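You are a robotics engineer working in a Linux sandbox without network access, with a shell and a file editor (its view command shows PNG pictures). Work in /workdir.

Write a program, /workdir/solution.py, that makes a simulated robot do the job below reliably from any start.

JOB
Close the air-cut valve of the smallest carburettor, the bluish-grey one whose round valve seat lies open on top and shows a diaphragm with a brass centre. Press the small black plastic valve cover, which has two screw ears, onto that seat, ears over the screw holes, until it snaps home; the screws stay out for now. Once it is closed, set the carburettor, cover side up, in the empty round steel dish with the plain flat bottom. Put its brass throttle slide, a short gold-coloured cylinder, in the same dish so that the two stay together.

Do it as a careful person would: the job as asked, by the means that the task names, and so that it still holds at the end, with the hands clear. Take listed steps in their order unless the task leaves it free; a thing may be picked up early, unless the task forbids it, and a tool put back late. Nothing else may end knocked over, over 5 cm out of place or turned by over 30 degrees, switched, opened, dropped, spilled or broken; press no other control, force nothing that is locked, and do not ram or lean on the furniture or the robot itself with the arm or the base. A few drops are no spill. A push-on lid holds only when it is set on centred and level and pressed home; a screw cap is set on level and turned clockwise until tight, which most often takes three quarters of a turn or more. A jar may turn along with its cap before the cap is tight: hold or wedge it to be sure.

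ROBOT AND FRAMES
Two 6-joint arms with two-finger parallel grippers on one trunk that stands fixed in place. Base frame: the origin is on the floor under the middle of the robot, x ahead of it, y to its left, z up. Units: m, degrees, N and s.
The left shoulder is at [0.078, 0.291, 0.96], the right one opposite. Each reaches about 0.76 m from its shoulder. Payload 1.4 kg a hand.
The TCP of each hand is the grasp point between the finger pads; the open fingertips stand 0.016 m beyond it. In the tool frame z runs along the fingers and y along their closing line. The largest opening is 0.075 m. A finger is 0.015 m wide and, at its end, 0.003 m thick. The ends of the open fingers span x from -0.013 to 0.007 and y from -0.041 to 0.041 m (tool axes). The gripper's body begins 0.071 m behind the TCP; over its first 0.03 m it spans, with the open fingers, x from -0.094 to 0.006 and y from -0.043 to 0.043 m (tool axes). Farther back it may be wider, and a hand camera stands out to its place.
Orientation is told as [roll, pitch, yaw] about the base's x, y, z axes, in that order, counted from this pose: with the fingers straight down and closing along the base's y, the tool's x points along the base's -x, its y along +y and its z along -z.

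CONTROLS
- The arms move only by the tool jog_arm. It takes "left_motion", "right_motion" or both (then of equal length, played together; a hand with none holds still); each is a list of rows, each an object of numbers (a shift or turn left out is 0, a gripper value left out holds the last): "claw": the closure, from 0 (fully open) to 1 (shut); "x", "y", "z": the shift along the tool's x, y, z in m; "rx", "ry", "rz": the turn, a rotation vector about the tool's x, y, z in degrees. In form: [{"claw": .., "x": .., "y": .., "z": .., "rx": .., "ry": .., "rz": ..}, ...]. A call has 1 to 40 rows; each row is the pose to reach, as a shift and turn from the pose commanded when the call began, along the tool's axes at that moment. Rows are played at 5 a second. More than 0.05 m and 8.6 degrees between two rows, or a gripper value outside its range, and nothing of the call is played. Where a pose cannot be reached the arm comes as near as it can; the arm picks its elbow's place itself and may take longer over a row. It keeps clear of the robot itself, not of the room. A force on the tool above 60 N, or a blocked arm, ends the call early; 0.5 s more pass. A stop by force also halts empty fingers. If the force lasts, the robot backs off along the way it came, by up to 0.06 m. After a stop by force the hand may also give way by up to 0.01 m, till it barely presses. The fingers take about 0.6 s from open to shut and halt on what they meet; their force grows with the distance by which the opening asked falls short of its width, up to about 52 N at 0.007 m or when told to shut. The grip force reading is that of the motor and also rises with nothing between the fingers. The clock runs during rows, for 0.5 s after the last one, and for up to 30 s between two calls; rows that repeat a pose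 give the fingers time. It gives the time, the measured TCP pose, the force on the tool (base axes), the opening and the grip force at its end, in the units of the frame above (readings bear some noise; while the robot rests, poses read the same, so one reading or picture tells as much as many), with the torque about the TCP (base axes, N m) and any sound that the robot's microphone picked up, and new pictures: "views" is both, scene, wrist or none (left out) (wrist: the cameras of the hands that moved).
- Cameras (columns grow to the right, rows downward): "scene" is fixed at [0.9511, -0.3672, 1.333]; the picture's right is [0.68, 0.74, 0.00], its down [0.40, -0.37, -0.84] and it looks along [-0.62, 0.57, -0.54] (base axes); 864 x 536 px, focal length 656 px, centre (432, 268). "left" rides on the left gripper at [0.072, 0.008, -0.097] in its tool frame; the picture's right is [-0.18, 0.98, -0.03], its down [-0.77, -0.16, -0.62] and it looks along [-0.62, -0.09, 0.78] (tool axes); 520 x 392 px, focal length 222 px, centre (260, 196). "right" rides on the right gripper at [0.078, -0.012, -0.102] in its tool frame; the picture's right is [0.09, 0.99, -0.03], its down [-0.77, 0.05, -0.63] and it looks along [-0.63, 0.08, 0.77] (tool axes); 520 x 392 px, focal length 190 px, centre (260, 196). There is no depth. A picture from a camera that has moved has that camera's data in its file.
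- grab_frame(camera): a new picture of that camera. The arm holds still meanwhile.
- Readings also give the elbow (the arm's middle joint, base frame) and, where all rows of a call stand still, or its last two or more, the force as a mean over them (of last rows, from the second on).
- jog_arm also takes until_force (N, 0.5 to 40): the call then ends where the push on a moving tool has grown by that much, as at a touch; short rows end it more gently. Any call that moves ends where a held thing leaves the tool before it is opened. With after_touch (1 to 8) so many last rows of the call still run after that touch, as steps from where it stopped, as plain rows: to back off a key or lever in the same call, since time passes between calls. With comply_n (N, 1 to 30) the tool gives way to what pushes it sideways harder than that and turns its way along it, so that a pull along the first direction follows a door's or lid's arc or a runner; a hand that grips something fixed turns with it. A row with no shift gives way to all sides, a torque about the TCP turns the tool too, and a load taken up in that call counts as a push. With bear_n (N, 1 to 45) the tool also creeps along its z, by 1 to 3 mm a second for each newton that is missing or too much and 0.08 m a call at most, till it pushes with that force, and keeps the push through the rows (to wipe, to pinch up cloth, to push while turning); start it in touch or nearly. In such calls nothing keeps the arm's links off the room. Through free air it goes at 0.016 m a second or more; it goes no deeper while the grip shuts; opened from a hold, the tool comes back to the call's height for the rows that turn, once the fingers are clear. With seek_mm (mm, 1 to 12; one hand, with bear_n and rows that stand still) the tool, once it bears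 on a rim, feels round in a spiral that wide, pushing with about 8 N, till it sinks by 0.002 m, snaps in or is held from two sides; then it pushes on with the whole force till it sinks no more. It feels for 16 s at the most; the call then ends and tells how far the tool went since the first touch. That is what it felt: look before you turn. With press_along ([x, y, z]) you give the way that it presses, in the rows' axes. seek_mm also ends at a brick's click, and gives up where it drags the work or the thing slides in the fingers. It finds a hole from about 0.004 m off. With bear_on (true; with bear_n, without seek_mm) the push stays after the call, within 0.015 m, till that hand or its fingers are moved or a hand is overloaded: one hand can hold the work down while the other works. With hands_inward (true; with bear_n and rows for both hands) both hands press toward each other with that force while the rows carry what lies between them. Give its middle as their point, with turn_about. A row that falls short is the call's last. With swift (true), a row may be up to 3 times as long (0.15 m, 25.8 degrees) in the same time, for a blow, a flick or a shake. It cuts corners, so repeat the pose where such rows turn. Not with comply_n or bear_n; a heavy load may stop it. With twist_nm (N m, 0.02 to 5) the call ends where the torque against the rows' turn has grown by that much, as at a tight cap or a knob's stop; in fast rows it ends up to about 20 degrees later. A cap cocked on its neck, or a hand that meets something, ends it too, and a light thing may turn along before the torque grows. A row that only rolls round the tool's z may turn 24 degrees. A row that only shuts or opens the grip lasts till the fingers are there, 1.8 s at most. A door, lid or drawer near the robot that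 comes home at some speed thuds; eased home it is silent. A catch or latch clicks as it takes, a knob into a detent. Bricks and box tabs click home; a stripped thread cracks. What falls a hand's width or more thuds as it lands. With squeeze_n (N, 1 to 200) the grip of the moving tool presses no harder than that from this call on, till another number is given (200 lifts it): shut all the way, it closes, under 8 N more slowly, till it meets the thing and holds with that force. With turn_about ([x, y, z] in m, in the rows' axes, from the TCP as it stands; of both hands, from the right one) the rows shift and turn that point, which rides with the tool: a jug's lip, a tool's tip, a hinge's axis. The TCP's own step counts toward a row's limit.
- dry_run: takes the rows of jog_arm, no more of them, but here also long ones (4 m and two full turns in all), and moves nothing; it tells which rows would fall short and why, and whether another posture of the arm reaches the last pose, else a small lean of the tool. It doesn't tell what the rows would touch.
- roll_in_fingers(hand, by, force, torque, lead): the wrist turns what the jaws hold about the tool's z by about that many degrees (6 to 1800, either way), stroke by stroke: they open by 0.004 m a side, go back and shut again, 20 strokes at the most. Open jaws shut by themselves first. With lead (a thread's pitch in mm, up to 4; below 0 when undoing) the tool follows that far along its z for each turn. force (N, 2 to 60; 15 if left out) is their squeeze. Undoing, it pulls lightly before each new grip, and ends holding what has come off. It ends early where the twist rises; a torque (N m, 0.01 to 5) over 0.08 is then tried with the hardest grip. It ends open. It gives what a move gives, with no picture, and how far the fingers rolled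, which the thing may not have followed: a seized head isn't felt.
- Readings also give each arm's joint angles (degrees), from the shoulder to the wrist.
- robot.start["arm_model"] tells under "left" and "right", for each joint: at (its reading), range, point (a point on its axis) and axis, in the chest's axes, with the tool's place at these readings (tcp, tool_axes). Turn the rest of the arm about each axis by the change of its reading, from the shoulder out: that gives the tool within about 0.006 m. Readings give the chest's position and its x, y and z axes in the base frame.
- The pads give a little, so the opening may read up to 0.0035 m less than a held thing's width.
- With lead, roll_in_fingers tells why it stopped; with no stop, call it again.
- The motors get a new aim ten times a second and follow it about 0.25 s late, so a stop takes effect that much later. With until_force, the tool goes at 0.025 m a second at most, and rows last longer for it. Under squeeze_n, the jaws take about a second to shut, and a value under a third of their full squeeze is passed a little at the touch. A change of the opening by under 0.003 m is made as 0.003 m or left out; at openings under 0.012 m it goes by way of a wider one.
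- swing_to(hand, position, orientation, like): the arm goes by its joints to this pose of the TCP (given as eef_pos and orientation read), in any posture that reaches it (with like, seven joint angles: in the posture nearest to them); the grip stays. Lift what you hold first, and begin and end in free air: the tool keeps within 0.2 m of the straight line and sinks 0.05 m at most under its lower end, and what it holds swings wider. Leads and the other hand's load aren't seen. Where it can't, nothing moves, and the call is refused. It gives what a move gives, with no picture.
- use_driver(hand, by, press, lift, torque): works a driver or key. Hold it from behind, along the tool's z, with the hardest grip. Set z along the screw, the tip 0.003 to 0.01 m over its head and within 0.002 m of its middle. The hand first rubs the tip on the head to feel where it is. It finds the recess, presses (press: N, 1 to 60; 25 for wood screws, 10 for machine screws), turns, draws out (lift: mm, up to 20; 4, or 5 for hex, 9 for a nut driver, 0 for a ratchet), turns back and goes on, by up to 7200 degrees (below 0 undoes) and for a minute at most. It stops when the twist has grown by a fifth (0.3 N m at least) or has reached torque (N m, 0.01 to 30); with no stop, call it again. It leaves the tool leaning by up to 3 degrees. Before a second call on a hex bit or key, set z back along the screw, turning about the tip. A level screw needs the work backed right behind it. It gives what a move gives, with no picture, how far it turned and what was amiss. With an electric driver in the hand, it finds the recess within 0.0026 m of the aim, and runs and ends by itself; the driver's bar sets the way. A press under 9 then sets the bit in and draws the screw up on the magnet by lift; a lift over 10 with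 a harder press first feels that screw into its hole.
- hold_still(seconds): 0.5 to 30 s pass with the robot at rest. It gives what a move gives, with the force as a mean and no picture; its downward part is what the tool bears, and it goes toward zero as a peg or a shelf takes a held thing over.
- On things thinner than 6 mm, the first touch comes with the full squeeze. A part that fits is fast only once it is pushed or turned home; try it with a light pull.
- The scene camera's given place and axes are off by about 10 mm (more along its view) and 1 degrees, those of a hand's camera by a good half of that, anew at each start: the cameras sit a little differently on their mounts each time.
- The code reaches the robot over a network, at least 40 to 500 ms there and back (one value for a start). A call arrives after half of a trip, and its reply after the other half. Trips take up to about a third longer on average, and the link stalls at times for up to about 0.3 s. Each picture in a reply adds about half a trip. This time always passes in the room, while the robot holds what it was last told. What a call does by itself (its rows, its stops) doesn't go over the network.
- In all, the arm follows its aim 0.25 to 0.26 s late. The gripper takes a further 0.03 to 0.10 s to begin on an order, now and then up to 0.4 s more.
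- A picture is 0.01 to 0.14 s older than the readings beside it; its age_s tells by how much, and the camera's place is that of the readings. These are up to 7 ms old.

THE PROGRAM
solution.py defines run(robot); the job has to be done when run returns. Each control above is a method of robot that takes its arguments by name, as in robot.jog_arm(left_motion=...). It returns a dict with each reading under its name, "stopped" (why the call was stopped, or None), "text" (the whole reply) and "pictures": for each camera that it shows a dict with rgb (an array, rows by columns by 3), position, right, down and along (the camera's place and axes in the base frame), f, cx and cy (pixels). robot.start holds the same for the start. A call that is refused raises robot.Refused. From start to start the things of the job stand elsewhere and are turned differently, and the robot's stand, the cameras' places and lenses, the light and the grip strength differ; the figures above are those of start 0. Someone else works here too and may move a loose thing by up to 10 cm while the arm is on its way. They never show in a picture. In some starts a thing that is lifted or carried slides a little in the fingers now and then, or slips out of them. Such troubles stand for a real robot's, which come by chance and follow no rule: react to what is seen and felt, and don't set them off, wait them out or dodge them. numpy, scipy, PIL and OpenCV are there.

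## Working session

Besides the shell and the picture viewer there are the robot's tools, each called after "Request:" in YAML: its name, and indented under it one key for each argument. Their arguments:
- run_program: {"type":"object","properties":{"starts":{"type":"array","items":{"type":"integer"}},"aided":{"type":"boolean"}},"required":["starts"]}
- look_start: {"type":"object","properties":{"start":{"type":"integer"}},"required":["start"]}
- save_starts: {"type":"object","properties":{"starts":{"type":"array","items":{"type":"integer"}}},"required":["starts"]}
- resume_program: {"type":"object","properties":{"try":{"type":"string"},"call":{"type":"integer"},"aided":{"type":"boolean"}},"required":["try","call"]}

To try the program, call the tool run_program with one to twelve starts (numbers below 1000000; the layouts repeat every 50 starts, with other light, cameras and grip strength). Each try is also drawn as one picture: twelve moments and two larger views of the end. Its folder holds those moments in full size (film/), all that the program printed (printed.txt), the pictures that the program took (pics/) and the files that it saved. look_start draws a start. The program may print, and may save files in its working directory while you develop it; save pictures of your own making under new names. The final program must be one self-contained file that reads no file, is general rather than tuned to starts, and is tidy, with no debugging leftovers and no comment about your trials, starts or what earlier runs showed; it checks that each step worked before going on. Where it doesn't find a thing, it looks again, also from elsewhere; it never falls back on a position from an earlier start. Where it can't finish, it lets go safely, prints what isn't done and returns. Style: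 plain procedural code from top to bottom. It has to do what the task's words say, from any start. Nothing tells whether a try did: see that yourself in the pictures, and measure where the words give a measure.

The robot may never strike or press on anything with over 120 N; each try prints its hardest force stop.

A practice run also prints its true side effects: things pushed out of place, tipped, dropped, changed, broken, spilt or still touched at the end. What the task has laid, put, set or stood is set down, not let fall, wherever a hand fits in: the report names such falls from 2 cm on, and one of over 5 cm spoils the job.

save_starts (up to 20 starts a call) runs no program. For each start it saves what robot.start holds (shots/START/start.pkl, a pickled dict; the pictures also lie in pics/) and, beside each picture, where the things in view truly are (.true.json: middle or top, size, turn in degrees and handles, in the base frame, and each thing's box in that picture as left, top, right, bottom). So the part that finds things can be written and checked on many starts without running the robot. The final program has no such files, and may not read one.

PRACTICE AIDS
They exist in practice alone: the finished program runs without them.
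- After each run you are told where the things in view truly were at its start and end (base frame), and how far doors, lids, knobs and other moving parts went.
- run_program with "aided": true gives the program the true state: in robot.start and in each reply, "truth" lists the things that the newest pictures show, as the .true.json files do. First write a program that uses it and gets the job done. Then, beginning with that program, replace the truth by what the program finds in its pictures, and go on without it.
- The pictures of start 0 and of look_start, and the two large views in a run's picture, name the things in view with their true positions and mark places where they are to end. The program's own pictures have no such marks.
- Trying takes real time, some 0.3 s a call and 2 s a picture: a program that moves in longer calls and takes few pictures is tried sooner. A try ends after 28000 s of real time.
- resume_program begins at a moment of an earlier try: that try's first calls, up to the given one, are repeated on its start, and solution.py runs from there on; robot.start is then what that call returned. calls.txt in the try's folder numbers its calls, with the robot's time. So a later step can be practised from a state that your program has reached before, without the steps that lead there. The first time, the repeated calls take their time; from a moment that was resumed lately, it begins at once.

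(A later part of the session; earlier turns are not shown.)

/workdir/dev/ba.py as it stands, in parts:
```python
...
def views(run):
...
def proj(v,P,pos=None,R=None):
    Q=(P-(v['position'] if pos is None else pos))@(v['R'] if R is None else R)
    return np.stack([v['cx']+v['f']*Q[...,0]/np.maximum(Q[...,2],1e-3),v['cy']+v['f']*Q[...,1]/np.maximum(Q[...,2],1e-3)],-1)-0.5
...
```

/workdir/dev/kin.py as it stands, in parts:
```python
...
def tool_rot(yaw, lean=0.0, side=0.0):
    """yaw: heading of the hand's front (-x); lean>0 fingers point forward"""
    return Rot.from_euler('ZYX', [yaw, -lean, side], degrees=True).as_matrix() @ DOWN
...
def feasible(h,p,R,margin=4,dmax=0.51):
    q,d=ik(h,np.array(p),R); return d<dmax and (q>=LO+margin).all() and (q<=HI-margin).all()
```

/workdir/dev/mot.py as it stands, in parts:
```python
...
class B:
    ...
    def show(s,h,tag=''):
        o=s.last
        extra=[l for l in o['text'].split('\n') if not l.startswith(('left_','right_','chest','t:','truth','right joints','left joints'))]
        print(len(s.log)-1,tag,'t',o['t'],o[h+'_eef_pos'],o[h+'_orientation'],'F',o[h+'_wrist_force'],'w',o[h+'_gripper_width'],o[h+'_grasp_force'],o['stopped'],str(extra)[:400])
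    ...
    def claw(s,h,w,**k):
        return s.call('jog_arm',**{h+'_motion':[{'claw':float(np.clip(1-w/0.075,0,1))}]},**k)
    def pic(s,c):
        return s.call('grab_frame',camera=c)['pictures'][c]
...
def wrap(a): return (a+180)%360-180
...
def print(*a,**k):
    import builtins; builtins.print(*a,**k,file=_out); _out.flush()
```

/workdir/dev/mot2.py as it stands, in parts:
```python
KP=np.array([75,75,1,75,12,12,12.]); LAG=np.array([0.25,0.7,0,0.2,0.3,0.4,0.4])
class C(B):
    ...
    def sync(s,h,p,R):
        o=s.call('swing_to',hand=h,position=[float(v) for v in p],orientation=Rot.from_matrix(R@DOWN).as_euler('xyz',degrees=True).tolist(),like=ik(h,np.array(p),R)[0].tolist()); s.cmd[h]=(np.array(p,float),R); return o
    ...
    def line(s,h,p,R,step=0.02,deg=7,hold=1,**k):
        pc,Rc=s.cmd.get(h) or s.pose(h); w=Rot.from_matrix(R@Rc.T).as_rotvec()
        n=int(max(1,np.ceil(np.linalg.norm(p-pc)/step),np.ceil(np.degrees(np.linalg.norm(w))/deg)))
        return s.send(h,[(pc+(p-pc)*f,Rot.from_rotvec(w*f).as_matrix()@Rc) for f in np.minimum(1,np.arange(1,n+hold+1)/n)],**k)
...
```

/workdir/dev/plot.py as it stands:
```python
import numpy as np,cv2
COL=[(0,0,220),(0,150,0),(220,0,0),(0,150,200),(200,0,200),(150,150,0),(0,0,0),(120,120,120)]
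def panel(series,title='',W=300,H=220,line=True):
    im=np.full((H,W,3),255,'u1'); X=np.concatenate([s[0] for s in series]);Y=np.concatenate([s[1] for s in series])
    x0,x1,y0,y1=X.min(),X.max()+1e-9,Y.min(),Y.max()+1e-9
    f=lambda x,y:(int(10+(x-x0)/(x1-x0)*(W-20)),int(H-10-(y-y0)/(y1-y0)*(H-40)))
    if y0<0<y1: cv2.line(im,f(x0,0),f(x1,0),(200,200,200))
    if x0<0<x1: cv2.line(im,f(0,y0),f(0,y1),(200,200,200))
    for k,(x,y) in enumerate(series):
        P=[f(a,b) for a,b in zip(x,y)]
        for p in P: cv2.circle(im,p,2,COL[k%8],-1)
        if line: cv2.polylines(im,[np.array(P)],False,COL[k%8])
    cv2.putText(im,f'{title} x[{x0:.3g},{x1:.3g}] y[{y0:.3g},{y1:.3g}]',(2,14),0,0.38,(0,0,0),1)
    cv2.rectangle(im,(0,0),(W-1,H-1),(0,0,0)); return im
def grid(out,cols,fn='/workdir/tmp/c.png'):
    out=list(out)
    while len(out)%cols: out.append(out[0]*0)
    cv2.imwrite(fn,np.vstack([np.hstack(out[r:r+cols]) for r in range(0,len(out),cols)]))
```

```bash
cd /workdir
cat > tmp/carve.py <<'E'
import sys; sys.path.insert(0,'dev')
from ba import *; from plot import grid
from scipy.optimize import minimize
def rz(a): return Rot.from_euler('z',a,degrees=True).as_matrix()
g=np.arange(-24,24,0.5); X,Y=np.meshgrid(g,g); T=np.full(X.shape,np.nan)
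for x,y,r,v in [(0,0,13.3,.8),(13.4,-10.3,4.4,.8),(-13.4,10.3,4.4,.8),(0,0,11.3,.3),(0,0,6,.9),(13.4,-10.3,2,0),(-13.4,10.3,2,0)]: T[np.hypot(X-x,Y-y)<r]=v
m=~np.isnan(T); T=cv2.GaussianBlur(np.nan_to_num(T,nan=0.5),(0,0),1.5)[m]; T=(T-T.mean())/T.std(); P=np.c_[X[m]+16.4,Y[m]-34.4,np.zeros(m.sum())]/1000
allv=[]
for s in (0,1,2,5,7,14,21,26):
    V,model=pickle.load(open(f'tmp/ba_012_start{s}.pkl','rb')); t=V[0]['truth']['small carburettor']; z0=t['foot_top_z'][0]
    W=[v for v in V if v['n']>400 and v['cam']!='scene' and np.linalg.norm(v['tp']-t['centre'])<0.17 and np.hypot(*(v['tp']-t['centre'])[:2])<0.07]
    # scale from arm
    sc=[]
    for h in ('left','right'):
        U=[v for v in V if v['cam']==h and v['n']>500]; a=np.array([v['position'] for v in U]); b=np.array([v['bp'] for v in U]); a-=a.mean(0);b-=b.mean(0); sc.append(np.sqrt((a*a).sum()/(b*b).sum()))
    o=np.array([*t['centre'][:2],z0])
    for v in V: v['bp']=o+(v['bp']-o)*np.mean(sc); v['g']=v['rgb'].astype('f4').mean(2)
    def sco(x):
        Q=P@rz(t['yaw']+x[3]).T+o+np.array(x[:3])/1000; out=[]
        for v in W:
            a=cv2.remap(v['g'],proj(v,Q,v['bp'],v['bR']).astype('f4')[None],None,cv2.INTER_LINEAR)[0]; out.append((a*T).mean()/(a.std()+1))
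        return np.array(out)
    f=lambda x:-(np.maximum(sco(x),0)**2).mean()
    x0=min(([x,y,46,0] for x in range(-24,25,2) for y in range(-24,25,2)),key=f)
    r=minimize(f,x0,method='Nelder-Mead',options=dict(initial_simplex=np.array(x0)+np.r_[[np.zeros(4)],np.eye(4)*1.5],xatol=0.02))
    print(s,np.round(sc,3),r.x.round(1),sco(r.x).round(2))
    G=rz(t['yaw']+r.x[3]).T; oo=o+[r.x[0]/1000,r.x[1]/1000,0]
    for v in W+[V[0]]: allv.append(dict(s=s,rgb=v['rgb'],f=v['f'],cx=v['cx'],cy=v['cy'],position=G@(v['bp']-oo),R=G@v['bR'],cam=v['cam']))
pickle.dump(allv,open('tmp/carbviews.pkl','wb'))
E
time python3 tmp/carve.py; cat > tmp/carve2.py <<'E'
import sys; sys.path.insert(0,'dev')
from ba import *; from plot import grid
A=pickle.load(open('tmp/carbviews.pkl','rb'))
it=pickle.load(open('tmp/it_carburettor.pkl','rb'))
def rz(a): return Rot.from_euler('z',a,degrees=True).as_matrix()
S=[]
for p,c,y,*_ in it:
    G=rz(y).T; S.append(dict(rgb=p['rgb'],f=p['f'],cx=p['cx']+0.5,cy=p['cy']+0.5,position=G@(p['position']-c)+[0.0161,-0.0295,0.046],R=G@np.stack([p['right'],p['down'],p['along']],1)))
res=0.0005; X,Y=np.meshgrid(np.arange(-0.045,0.045,res),np.arange(0.06,-0.06,-res)); zs=np.arange(0.012,0.05,0.001)
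cost=[];col=[]
U=S+[v for v in A if v['position'][2]/np.linalg.norm(v['position'])>0.85]
for v in U:
    g=np.log(v['rgb'].astype('f4').mean(2)+10); g=g-cv2.GaussianBlur(g,(0,0),4); v['h']=g/np.sqrt(cv2.GaussianBlur(g*g,(0,0),6)+0.003)
for z in zs:
    P=np.stack([X,Y,X*0+z],-1)
    a=np.mean([cv2.remap(v['h'],proj(v,P).astype('f4'),None,cv2.INTER_LINEAR) for v in U],0); cost.append(cv2.GaussianBlur(a*a,(0,0),4))
    col.append(np.mean([cv2.remap(v['rgb'],proj(v,P).astype('f4'),None,cv2.INTER_CUBIC) for v in S],0))
k=cv2.medianBlur(np.argmax(cost,0).astype('u1'),7); im=np.take_along_axis(np.array(col),k[None,...,None].astype(int),0)[0][...,::-1]
def fin(im):
    im=cv2.resize(np.clip(im,0,255).astype('u1'),None,fx=3,fy=3,interpolation=cv2.INTER_CUBIC)
    for a in range(30,540,60):
        for b in range(0,720,60): cv2.circle(im,(a,b),2 if (a,b)!=(270,360) else 4,(0,255,0),-1)
    return im
# silhouettes
sil=[]
for v in A+S:
    c=cv2.GaussianBlur(v['rgb'].astype('f4'),(0,0),0.7)+8; w=np.log(c[...,0]/c[...,2])*0.5+np.log(c[...,0]/c[...,1])*0.5
    u=proj(v,np.array([0,0.02,0.04])).astype(int); v['w']=((w-np.median(w[max(u[1]-8,0):u[1]+8,u[0]-8:u[0]+8]))>0.13).astype('f4')
zz=np.arange(0,0.05,0.002)
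vol=np.array([np.mean([cv2.remap(v['w'],proj(v,np.stack([X,Y,X*0+z],-1)).astype('f4'),None,cv2.INTER_LINEAR) for v in A+S],0) for z in zz])
hm=fin(cv2.applyColorMap((k*6.5).astype('u1'),cv2.COLORMAP_JET))
for a in range(30,540,60):
    for b in range(60,720,60): cv2.putText(hm,str(int(12+k[b//3,a//3])),(a,b),0,0.4,(0,0,0),1)
grid([fin(im*1.5),hm,fin(np.stack([vol[2],vol[10],vol[18]],-1)*1200)],3)
E
python3 tmp/carve2.py
```

```text
0 [1.013 1.052] [ 8.1 -8.7 47.2 -1.4] [0.5  0.59 0.6  0.65 0.69 0.72 0.67 0.41 0.47 0.78 0.78 0.73 0.84]
1 [0.999 0.993] [ 0.5 -2.2 46.6  0.6] [0.82 0.84 0.77 0.76 0.87 0.87 0.8  0.82 0.82 0.85 0.83 0.76 0.43 0.57
 0.21 0.83]
2 [1.019 0.982] [ 1.3 -1.  46.8 -0.1] [0.64 0.84 0.79 0.86 0.83 0.83 0.81 0.85 0.68 0.73 0.65 0.74 0.68 0.71]
5 [0.994 1.005] [-4.2  3.  46.5  0.4] [0.65 0.83 0.83 0.82 0.83 0.74 0.83 0.78 0.75 0.85 0.76 0.59 0.67 0.63
 0.71 0.45]
7 [1.023 1.021] [-1.7  5.3 46.9  0.5] [0.76 0.78 0.79 0.61 0.61 0.59 0.31 0.8  0.81 0.33 0.79 0.81 0.83]
14 [1.009 1.039] [ 0.9  0.8 46.3 -1.6] [0.45 0.19 0.12 0.55 0.66 0.47 0.52 0.64 0.75 0.81 0.85 0.86 0.78 0.83
 0.82 0.83]
21 [1.008 1.012] [ 2.2 -4.1 46.9  1.7] [0.82 0.84 0.83 0.82 0.67 0.79 0.83 0.79 0.74 0.77 0.83 0.73 0.71 0.78
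 0.75 0.72]
26 [1.008 0.994] [-5.6  2.3 46.4  0.9] [0.8  0.8  0.87 0.74 0.83 0.85 0.8  0.84 0.58 0.86 0.8  0.82 0.81 0.85
 0.82 0.77]
real	0m6.268s
user	0m6.259s
sys	0m0.212s
```

View /workdir/tmp/c.png

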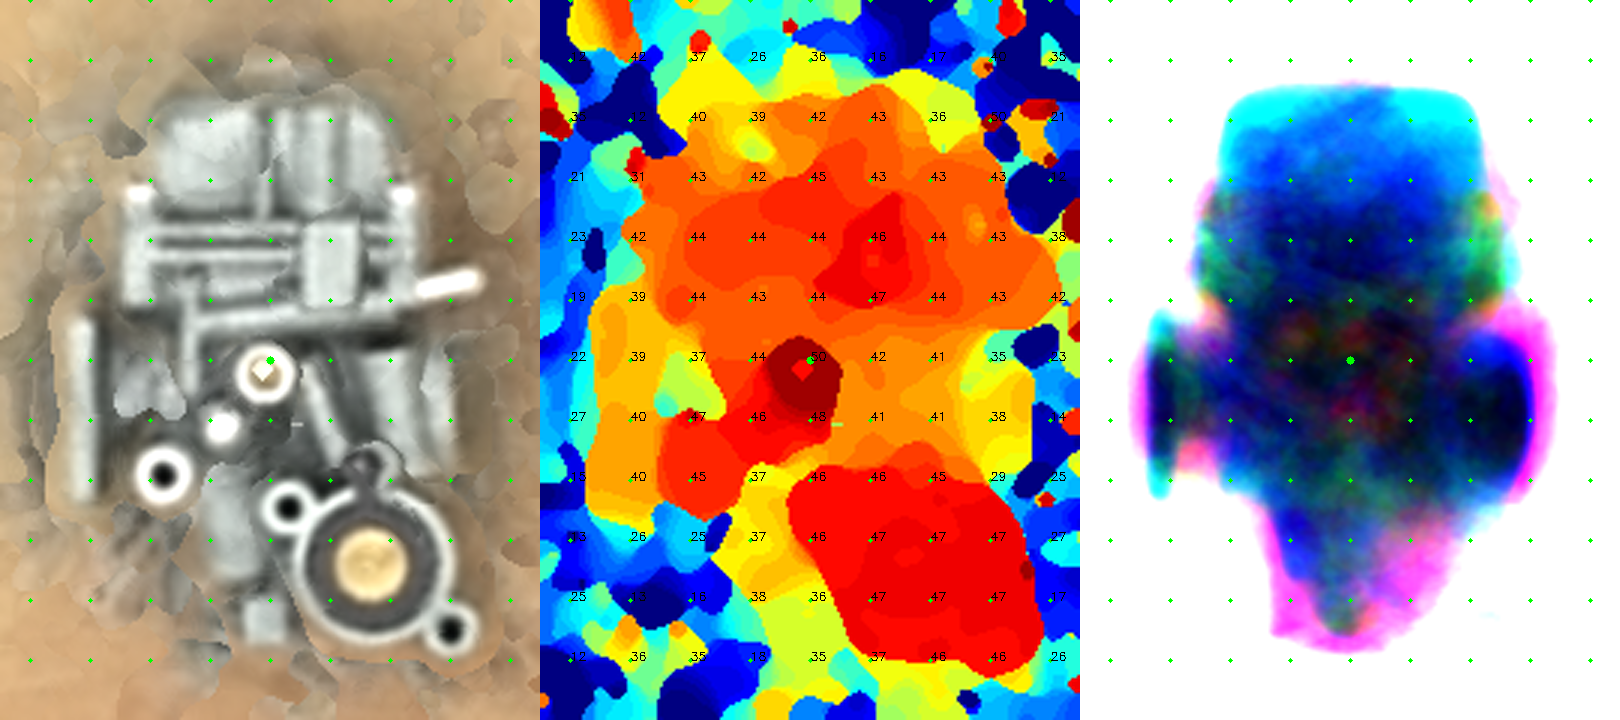

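```bash
cd /workdir
cat > dev/e9.py <<'E'
def exp(b):
    h='right'; z0=0.779
    b.sync('left',np.array([0.27,0.45,1.02]),tool_rot(30))
    def carb():
        b.pic(h); t=b.truth['small carburettor']; return np.array([*t['centre'][:2],z0]),t['yaw'],t
    def P(tip,R): return tip-0.0166*R[:,2]
    def report(tag):
        t=carb()[2]; b.show(h,tag); print('      ',t['centre'],t['yaw'],t['tilt'],t['foot_top_z'])
    home=np.array([0.44,-0.02,z0])
    b.sync(h,np.array([0.38,-0.05,0.93]),tool_rot(40))
    for name,g,phi,lean,nextphi in [('bowl v',(0,30,18),-90,0,-90),('bowl 45',(0,24,18),-90,45,-50),('body v',(0,22,18),-90,0,0),('flange',(-28,-8,18),0,45,50),('across',(0,-8,18),90,0,116),('seat',(16.4,-34.4,37),116,45,100),('bowlback',(0,34,18),90,15,180),('horn',(26,-8,16),180,45,230)]:
        c,y,_=carb(); R=tool_rot(y+phi,lean); tip=c+rz(y)@g/1000; print('==',name,feasible(h,P(tip,R),R),wrap(y+phi))
        if not feasible(h,P(tip,R),R): continue
        b.line(h,P(tip,R)+[0,0,0.06],R,claw=0 if name[0] in 'ba' else 0.35)
        b.line(h,P(tip,R),R,step=0.008,hold=3); report('down')
        b.claw(h,0); report('shut')
        b.line(h,P(tip,R)+[0,0,0.03],R,step=0.006,hold=3); report('lift')
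        y2=38-nextphi; R=tool_rot(y2+phi,lean); tip=home+rz(y2)@g/1000
        b.line(h,P(tip,R)+[0,0,0.03],R,step=0.01,hold=10); report('carry')
        b.line(h,P(tip,R)+[0,0,0.002],R,step=0.005,hold=3)
        b.claw(h,0.075 if name[0] in 'ba' else 0.05); report('open')
        b.line(h,P(tip,R)+[0,0,0.08],R)
    for lean in (45,50,55,60):
        R=tool_rot(0,lean); tip=np.array([0.55,-0.28,z0+0.004])
        b.line(h,P(tip,R)+[0,0,0.08],R); b.line(h,P(tip,R),R,step=0.008,hold=3); b.show(h,lean); print(P(tip,R),b.pic(h)['position'])
E
cat dev/kin.py dev/mot.py dev/mot2.py dev/e9.py > solution.py
```

```text
(no output)
```

Request:
run_program:
  starts: [11]
  aided: true

```text
start 11: the program ran to its end; ended at 215 s after 126 calls; force stops 0; side effects: none; picture: runs/013_start11/film.png
truly, at the start (base frame, m): small carburettor middle [0.374, -0.031, 0.803], turned -171.0 degrees; steel parts dish middle [0.484, 0.142, 0.8], turned -99.0 degrees; brass throttle slide middle [0.3, 0.119, 0.788], turned 119.0 degrees; valve diaphragm middle [0.353, -0.002, 0.824]; black valve cover middle [0.424, -0.14, 0.783], turned -110.0 degrees; wire brush middle [0.586, 0.419, 0.799], turned -83.0 degrees
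truly, at the end (base frame, m): small carburettor middle [0.466, 0.006, 0.803], turned -165.0 degrees; steel parts dish middle [0.484, 0.142, 0.8], turned -99.0 degrees; brass throttle slide middle [0.3, 0.119, 0.788], turned 119.0 degrees; black valve cover middle [0.424, -0.14, 0.783], turned -110.0 degrees; valve diaphragm middle [0.484, -0.084, 0.78]; flat paper towel middle [0.694, -0.434, 0.78], its own corners [[0.624, -0.333, 0.779], [0.584, -0.515, 0.779], [0.758, -0.516, 0.788], [0.807, -0.368, 0.779]], 100% lying open; long paper towel middle [0.643, -0.482, 0.781], its own corners [[0.554, -0.401, 0.779], [0.535, -0.499, 0.779], [0.735, -0.521, 0.781], [0.67, -0.421, 0.782]], 100% lying open; crumpled tissue middle [0.729, -0.438, 0.788]; creased paper towel middle [0.646, -0.546, 0.781], its own corners [[0.589, -0.487, 0.78], [0.607, -0.6, 0.78], [0.724, -0.601, 0.779], [0.718, -0.52, 0.78]], 100% lying open; paper offcut middle [0.709, -0.021, 0.798], its own corners [[0.674, 0.029, 0.791], [0.696, -0.069, 0.779], [0.723, -0.058, 0.795], [0.742, 0.02, 0.823]], 100% lying open; carburettor top plate middle [0.722, -0.554, 0.785], turned -111.0 degrees; throttle spring middle [0.813, -0.504, 0.784], turned -156.0 degrees; emery strip middle [0.794, -0.529, 0.78], its own corners [[0.773, -0.528, 0.782], [0.766, -0.551, 0.781], [0.825, -0.525, 0.779], [0.821, -0.508, 0.779]], 100% lying open; clutch pulley middle [0.769, 0.024, 0.8], turned -94.0 degrees; wire brush middle [0.586, 0.419, 0.799], turned -83.0 degrees; clear screwdriver middle [0.796, -0.573, 0.786], turned -148.0 degrees
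```

```bash
cd /workdir && cut -c1-180 $(ls -d runs/* | tail -1)/out.txt | sed 's/ None \[\]//; s/ t [0-9.]* / /'
```

```text
== bowl v True 99.0
6 down [0.3803, -0.0598, 0.8263] [-0.2, -0.2, 98.3] F [0.7, 0.4, 5.5] w 0.0751 0.1
       [0.373, -0.031, 0.803] -171.0 0 [0.779, 0.826]
8 shut [0.378, -0.0613, 0.8233] [0.2, -0.1, 98.5] F [-0.2, -0.8, 3.7] w 0.0496 51.0
       [0.377, -0.029, 0.803] -171.0 0 [0.779, 0.826]
10 lift [0.3741, -0.0657, 0.8298] [1.7, 0.9, 98.6] F [-1.4, -1.1, -5.7] w 0.0496 51.0
       [0.372, -0.033, 0.807] -171.0 2 [0.782, 0.833]
12 carry [0.4134, -0.0394, 0.8374] [0.1, 0.5, 38.5] F [-5.5, -4.5, -3.6] w 0.0496 50.6
       [0.442, -0.017, 0.816] 130.0 1 [0.792, 0.84]
15 open [0.4164, -0.0373, 0.8231] [0.2, -0.4, 38.4] F [1.1, 0.4, 1.4] w 0.0748 0.0
       [0.443, -0.017, 0.803] 130.0 0 [0.779, 0.826]
== bowl 45 True 40.0
20 down [0.4163, -0.0379, 0.8129] [-0.1, -45.3, 39.7] F [0.3, 0.9, 2.5] w 0.0748 0.0
       [0.443, -0.017, 0.803] 130.0 0 [0.779, 0.826]
22 shut [0.4171, -0.0358, 0.8141] [0.3, -46.0, 39.9] F [-1.1, -0.3, 0.9] w 0.0499 50.9
       [0.443, -0.015, 0.803] 131.0 2 [0.779, 0.828]
24 lift [0.4041, -0.0455, 0.8209] [0.7, -41.7, 39.6] F [-0.7, 0.8, -4.7] w 0.0499 51.1
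       [0.429, -0.026, 0.806] 131.0 5 [0.778, 0.835]
26 carry [0.394, -0.0258, 0.8269] [-2.0, -41.9, 0.1] F [-2.2, -4.3, -2.6] w 0.0499 50.8
       [0.427, -0.029, 0.814] 90.0 5 [0.785, 0.842]
29 open [0.405, -0.0176, 0.814] [0.5, -44.8, -2.1] F [0.5, -0.2, 1.2] w 0.0748 0.1
       [0.439, -0.022, 0.803] 89.0 0 [0.779, 0.826]
== body v True -1.0
34 down [0.4181, -0.0189, 0.8207] [0.4, -0.8, -1.1] F [0.0, 0.6, 1.9] w 0.0748 0.1
       [0.439, -0.022, 0.803] 89.0 0 [0.779, 0.826]
36 shut [0.4176, -0.0194, 0.8201] [0.2, -0.8, -1.1] F [0.4, 1.0, 1.7] w 0.0679 50.8
       [0.438, -0.02, 0.803] 89.0 0 [0.779, 0.826]
38 lift [0.4145, -0.0224, 0.8356] [-0.6, 0.5, -1.1] F [-4.6, -2.9, -3.6] w 0.0679 51.1
       [0.435, -0.022, 0.817] 89.0 1 [0.792, 0.842]
40 carry [0.4208, -0.0061, 0.8262] [-2.3, -0.1, -51.4] F [-1.0, 0.4, -3.8] w 0.0679 50.6
       [0.433, -0.021, 0.807] 39.0 1 [0.783, 0.832]
43 open [0.4254, -0.0021, 0.8162] [-0.1, -0.1, -51.5] F [3.8, 2.7, 0.4] w 0.0751 0.0
       [0.436, -0.018, 0.803] 39.0 0 [0.779, 0.826]
== flange True 39.0
48 down [0.4237, -0.0368, 0.8328] [0.3, -49.7, 38.9] F [-0.2, 0.6, 5.7] w 0.049 0.0
       [0.45, -0.008, 0.803] 36.0 0 [0.779, 0.826]
50 shut [0.4225, -0.0369, 0.8302] [0.5, -49.3, 38.8] F [-0.6, 0.9, 5.0] w 0.0336 51.4
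       [0.45, -0.008, 0.803] 37.0 0 [0.779, 0.826]
52 lift [0.4092, -0.0474, 0.8331] [0.6, -45.1, 38.8] F [0.3, 0.3, -4.0] w 0.0336 50.8
       [0.435, -0.02, 0.803] 37.0 1 [0.779, 0.828]
54 carry [0.3939, -0.0218, 0.8329] [-0.8, -43.3, -10.7] F [-2.8, -5.2, -2.0] w 0.0336 50.9
       [0.433, -0.026, 0.803] -13.0 1 [0.779, 0.828]
57 open [0.4026, -0.0186, 0.8192] [-0.4, -45.9, -11.6] F [0.2, -0.3, 1.4] w 0.0505 0.0
       [0.446, -0.019, 0.803] -18.0 0 [0.779, 0.826]
== across True 75.0
62 down [0.4431, -0.0286, 0.8356] [-0.6, -0.5, 74.8] F [7.9, 7.1, 8.7] w 0.0745 0.0
       [0.445, -0.022, 0.803] -15.0 0 [0.779, 0.826]
64 shut [0.4434, -0.0281, 0.8335] [-0.5, -0.8, 75.0] F [-6.3, -2.5, 3.7] w 0.0099 50.6
       [0.449, -0.023, 0.803] -2.0 0 [0.779, 0.826]
66 lift [0.4413, -0.0299, 0.8379] [0.4, 0.4, 75.0] F [-6.8, -5.5, -4.4] w 0.0096 51.0
       [0.447, -0.025, 0.805] -2.0 1 [0.781, 0.83]
68 carry [0.4296, -0.0197, 0.8359] [0.0, 1.0, 12.8] F [4.8, 3.9, -1.0] w 0.0096 50.3
       [0.435, -0.02, 0.803] -64.0 0 [0.779, 0.826]
71 open [0.4295, -0.0178, 0.832] [1.1, -0.1, 12.5] F [-0.1, 0.1, 5.9] w 0.0354 0.1
       [0.437, -0.024, 0.803] -63.0 0 [0.779, 0.826]
== seat True 52.0
76 down [0.417, -0.0603, 0.8459] [-2.0, -47.9, 53.4] F [-0.7, 0.3, 5.1] w 0.0354 0.0
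       [0.44, -0.047, 0.83] -29.0 47 [0.772, 0.888]
78 shut [0.4129, -0.0622, 0.8389] [-1.0, -47.0, 52.9] F [-0.6, 0.3, 2.7] w 0.0 39.5
       [0.432, -0.045, 0.803] -21.0 0 [0.779, 0.826]
80 lift [0.4035, -0.0686, 0.8516] [0.5, -44.3, 51.7] F [0.2, 0.5, -2.3] w 0.0 38.9
       [0.432, -0.045, 0.803] -21.0 0 [0.779, 0.826]
82 carry [0.4111, -0.0606, 0.8604] [-0.1, -45.6, 53.7] F [-3.0, -1.4, 0.6] w 0.0 39.4
       [0.432, -0.045, 0.803] -21.0 0 [0.779, 0.826]
85 open [0.4143, -0.0577, 0.837] [-0.2, -46.2, 54.0] F [-0.7, -0.9, 2.3] w 0.0502 0.1
       [0.437, -0.048, 0.803] -15.0 0 [0.779, 0.826]
== bowlback True 74.0
90 down [0.4463, -0.019, 0.8205] [-0.4, -15.6, 73.7] F [0.2, -0.1, 1.7] w 0.0751 0.1
       [0.436, -0.048, 0.803] -16.0 0 [0.779, 0.826]
92 shut [0.4456, -0.0185, 0.8202] [-0.2, -15.7, 73.8] F [3.4, 1.2, 4.0] w 0.0481 51.0
       [0.441, -0.05, 0.803] -19.0 0 [0.779, 0.826]
94 lift [0.4403, -0.0223, 0.8313] [1.1, -14.0, 73.6] F [-2.2, -2.1, -4.3] w 0.0481 50.9
       [0.435, -0.055, 0.814] -19.0 2 [0.788, 0.839]
96 carry [0.4547, -0.0447, 0.8367] [-1.0, -15.1, -51.2] F [-4.3, -3.1, -3.1] w 0.0481 50.4
       [0.434, -0.019, 0.818] -144.0 1 [0.793, 0.843]
99 open [0.4585, -0.0421, 0.8201] [0.3, -14.8, -51.9] F [1.7, 1.9, 1.3] w 0.0751 0.2
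       [0.435, -0.018, 0.803] -144.0 0 [0.779, 0.826]
== horn True 36.0
104 down [0.419, -0.019, 0.8386] [0.6, -51.6, 35.2] F [-0.5, 0.3, 6.3] w 0.049 0.0
       [0.442, -0.011, 0.803] -137.0 0 [0.779, 0.826]
106 shut [0.4181, -0.018, 0.8375] [1.2, -51.7, 35.4] F [-0.2, 0.1, 5.8] w 0.0 35.0
       [0.447, -0.012, 0.803] -137.0 0 [0.779, 0.826]
108 lift [0.3967, -0.0349, 0.8304] [0.5, -44.4, 35.9] F [0.1, -0.9, -2.2] w 0.0 34.9
       [0.447, -0.012, 0.803] -137.0 0 [0.779, 0.826]
110 carry [0.4057, -0.0071, 0.8393] [-0.1, -45.0, -11.7] F [-0.8, -3.2, 0.1] w 0.0 35.6
       [0.448, -0.011, 0.803] -138.0 0 [0.779, 0.826]
113 open [0.411, -0.0009, 0.8207] [2.1, -46.4, -13.5] F [-0.2, -0.9, 3.2] w 0.0499 0.0
       [0.466, 0.006, 0.803] -165.0 0 [0.779, 0.826]
116 45 [0.5398, -0.2789, 0.8007] [0.0, -45.3, 0.0] F [0.5, 0.4, 2.2] w 0.0499 0.0
[ 0.53826203 -0.28        0.79473797] [ 0.4034 -0.2928  0.8106]
119 50 [0.5397, -0.2785, 0.7988] [0.4, -50.3, -0.3] F [0.4, -0.9, 2.8] w 0.0499 0.1
[ 0.53728366 -0.28        0.79367027] [ 0.4029 -0.2926  0.7968]
122 55 [0.5387, -0.2794, 0.7966] [0.6, -55.5, -0.4] F [-0.2, 0.5, 1.6] w 0.0499 0.1
[ 0.53640208 -0.28        0.79252137] [ 0.4026 -0.2935  0.7822]
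125 60 [0.5384, -0.2799, 0.8054] [0.2, -60.3, -0.1] F [-5.7, 0.4, 12.3] w 0.0499 0.0
[ 0.53562398 -0.28        0.7913    ] [ 0.4039 -0.2942  0.7798]
```

```bash
cd /workdir && ls dev tmp runs shots | head -200
```

```text
dev:
ba.py
e1.py
e2.py
e3.py
e4.py
e5.py
e6.py
e7.py
e8.py
e9.py
kin.py
mot.py
mot2.py
plot.py

runs:
003_start11
004_start11
005_start11
006_start0
006_start11
006_start7
007_start11
008_start11
009_start11
010_start11
011_start11
012_start0
012_start1
012_start14
012_start2
012_start21
012_start26
012_start5
012_start7
013_start11

shots:
0
1
10
11
12
13
14
15
16
17
18
19
2
20
21
22
23
24
25
26
27
28
29
3
30
31
32
33
34
35
36
37
38
39
4
5
6
7
8
9

tmp:
avg.py
ba_012_start0.pkl
ba_012_start1.pkl
ba_012_start14.pkl
ba_012_start2.pkl
ba_012_start21.pkl
ba_012_start26.pkl
ba_012_start5.pkl
ba_012_start7.pkl
c.png
c1.png
carbviews.pkl
carve.py
carve2.py
crops.py
it_carburettor.pkl
it_cover.pkl
m0.png
m1.png
m2.png
m3.png
t.py
top.py
v.py
```

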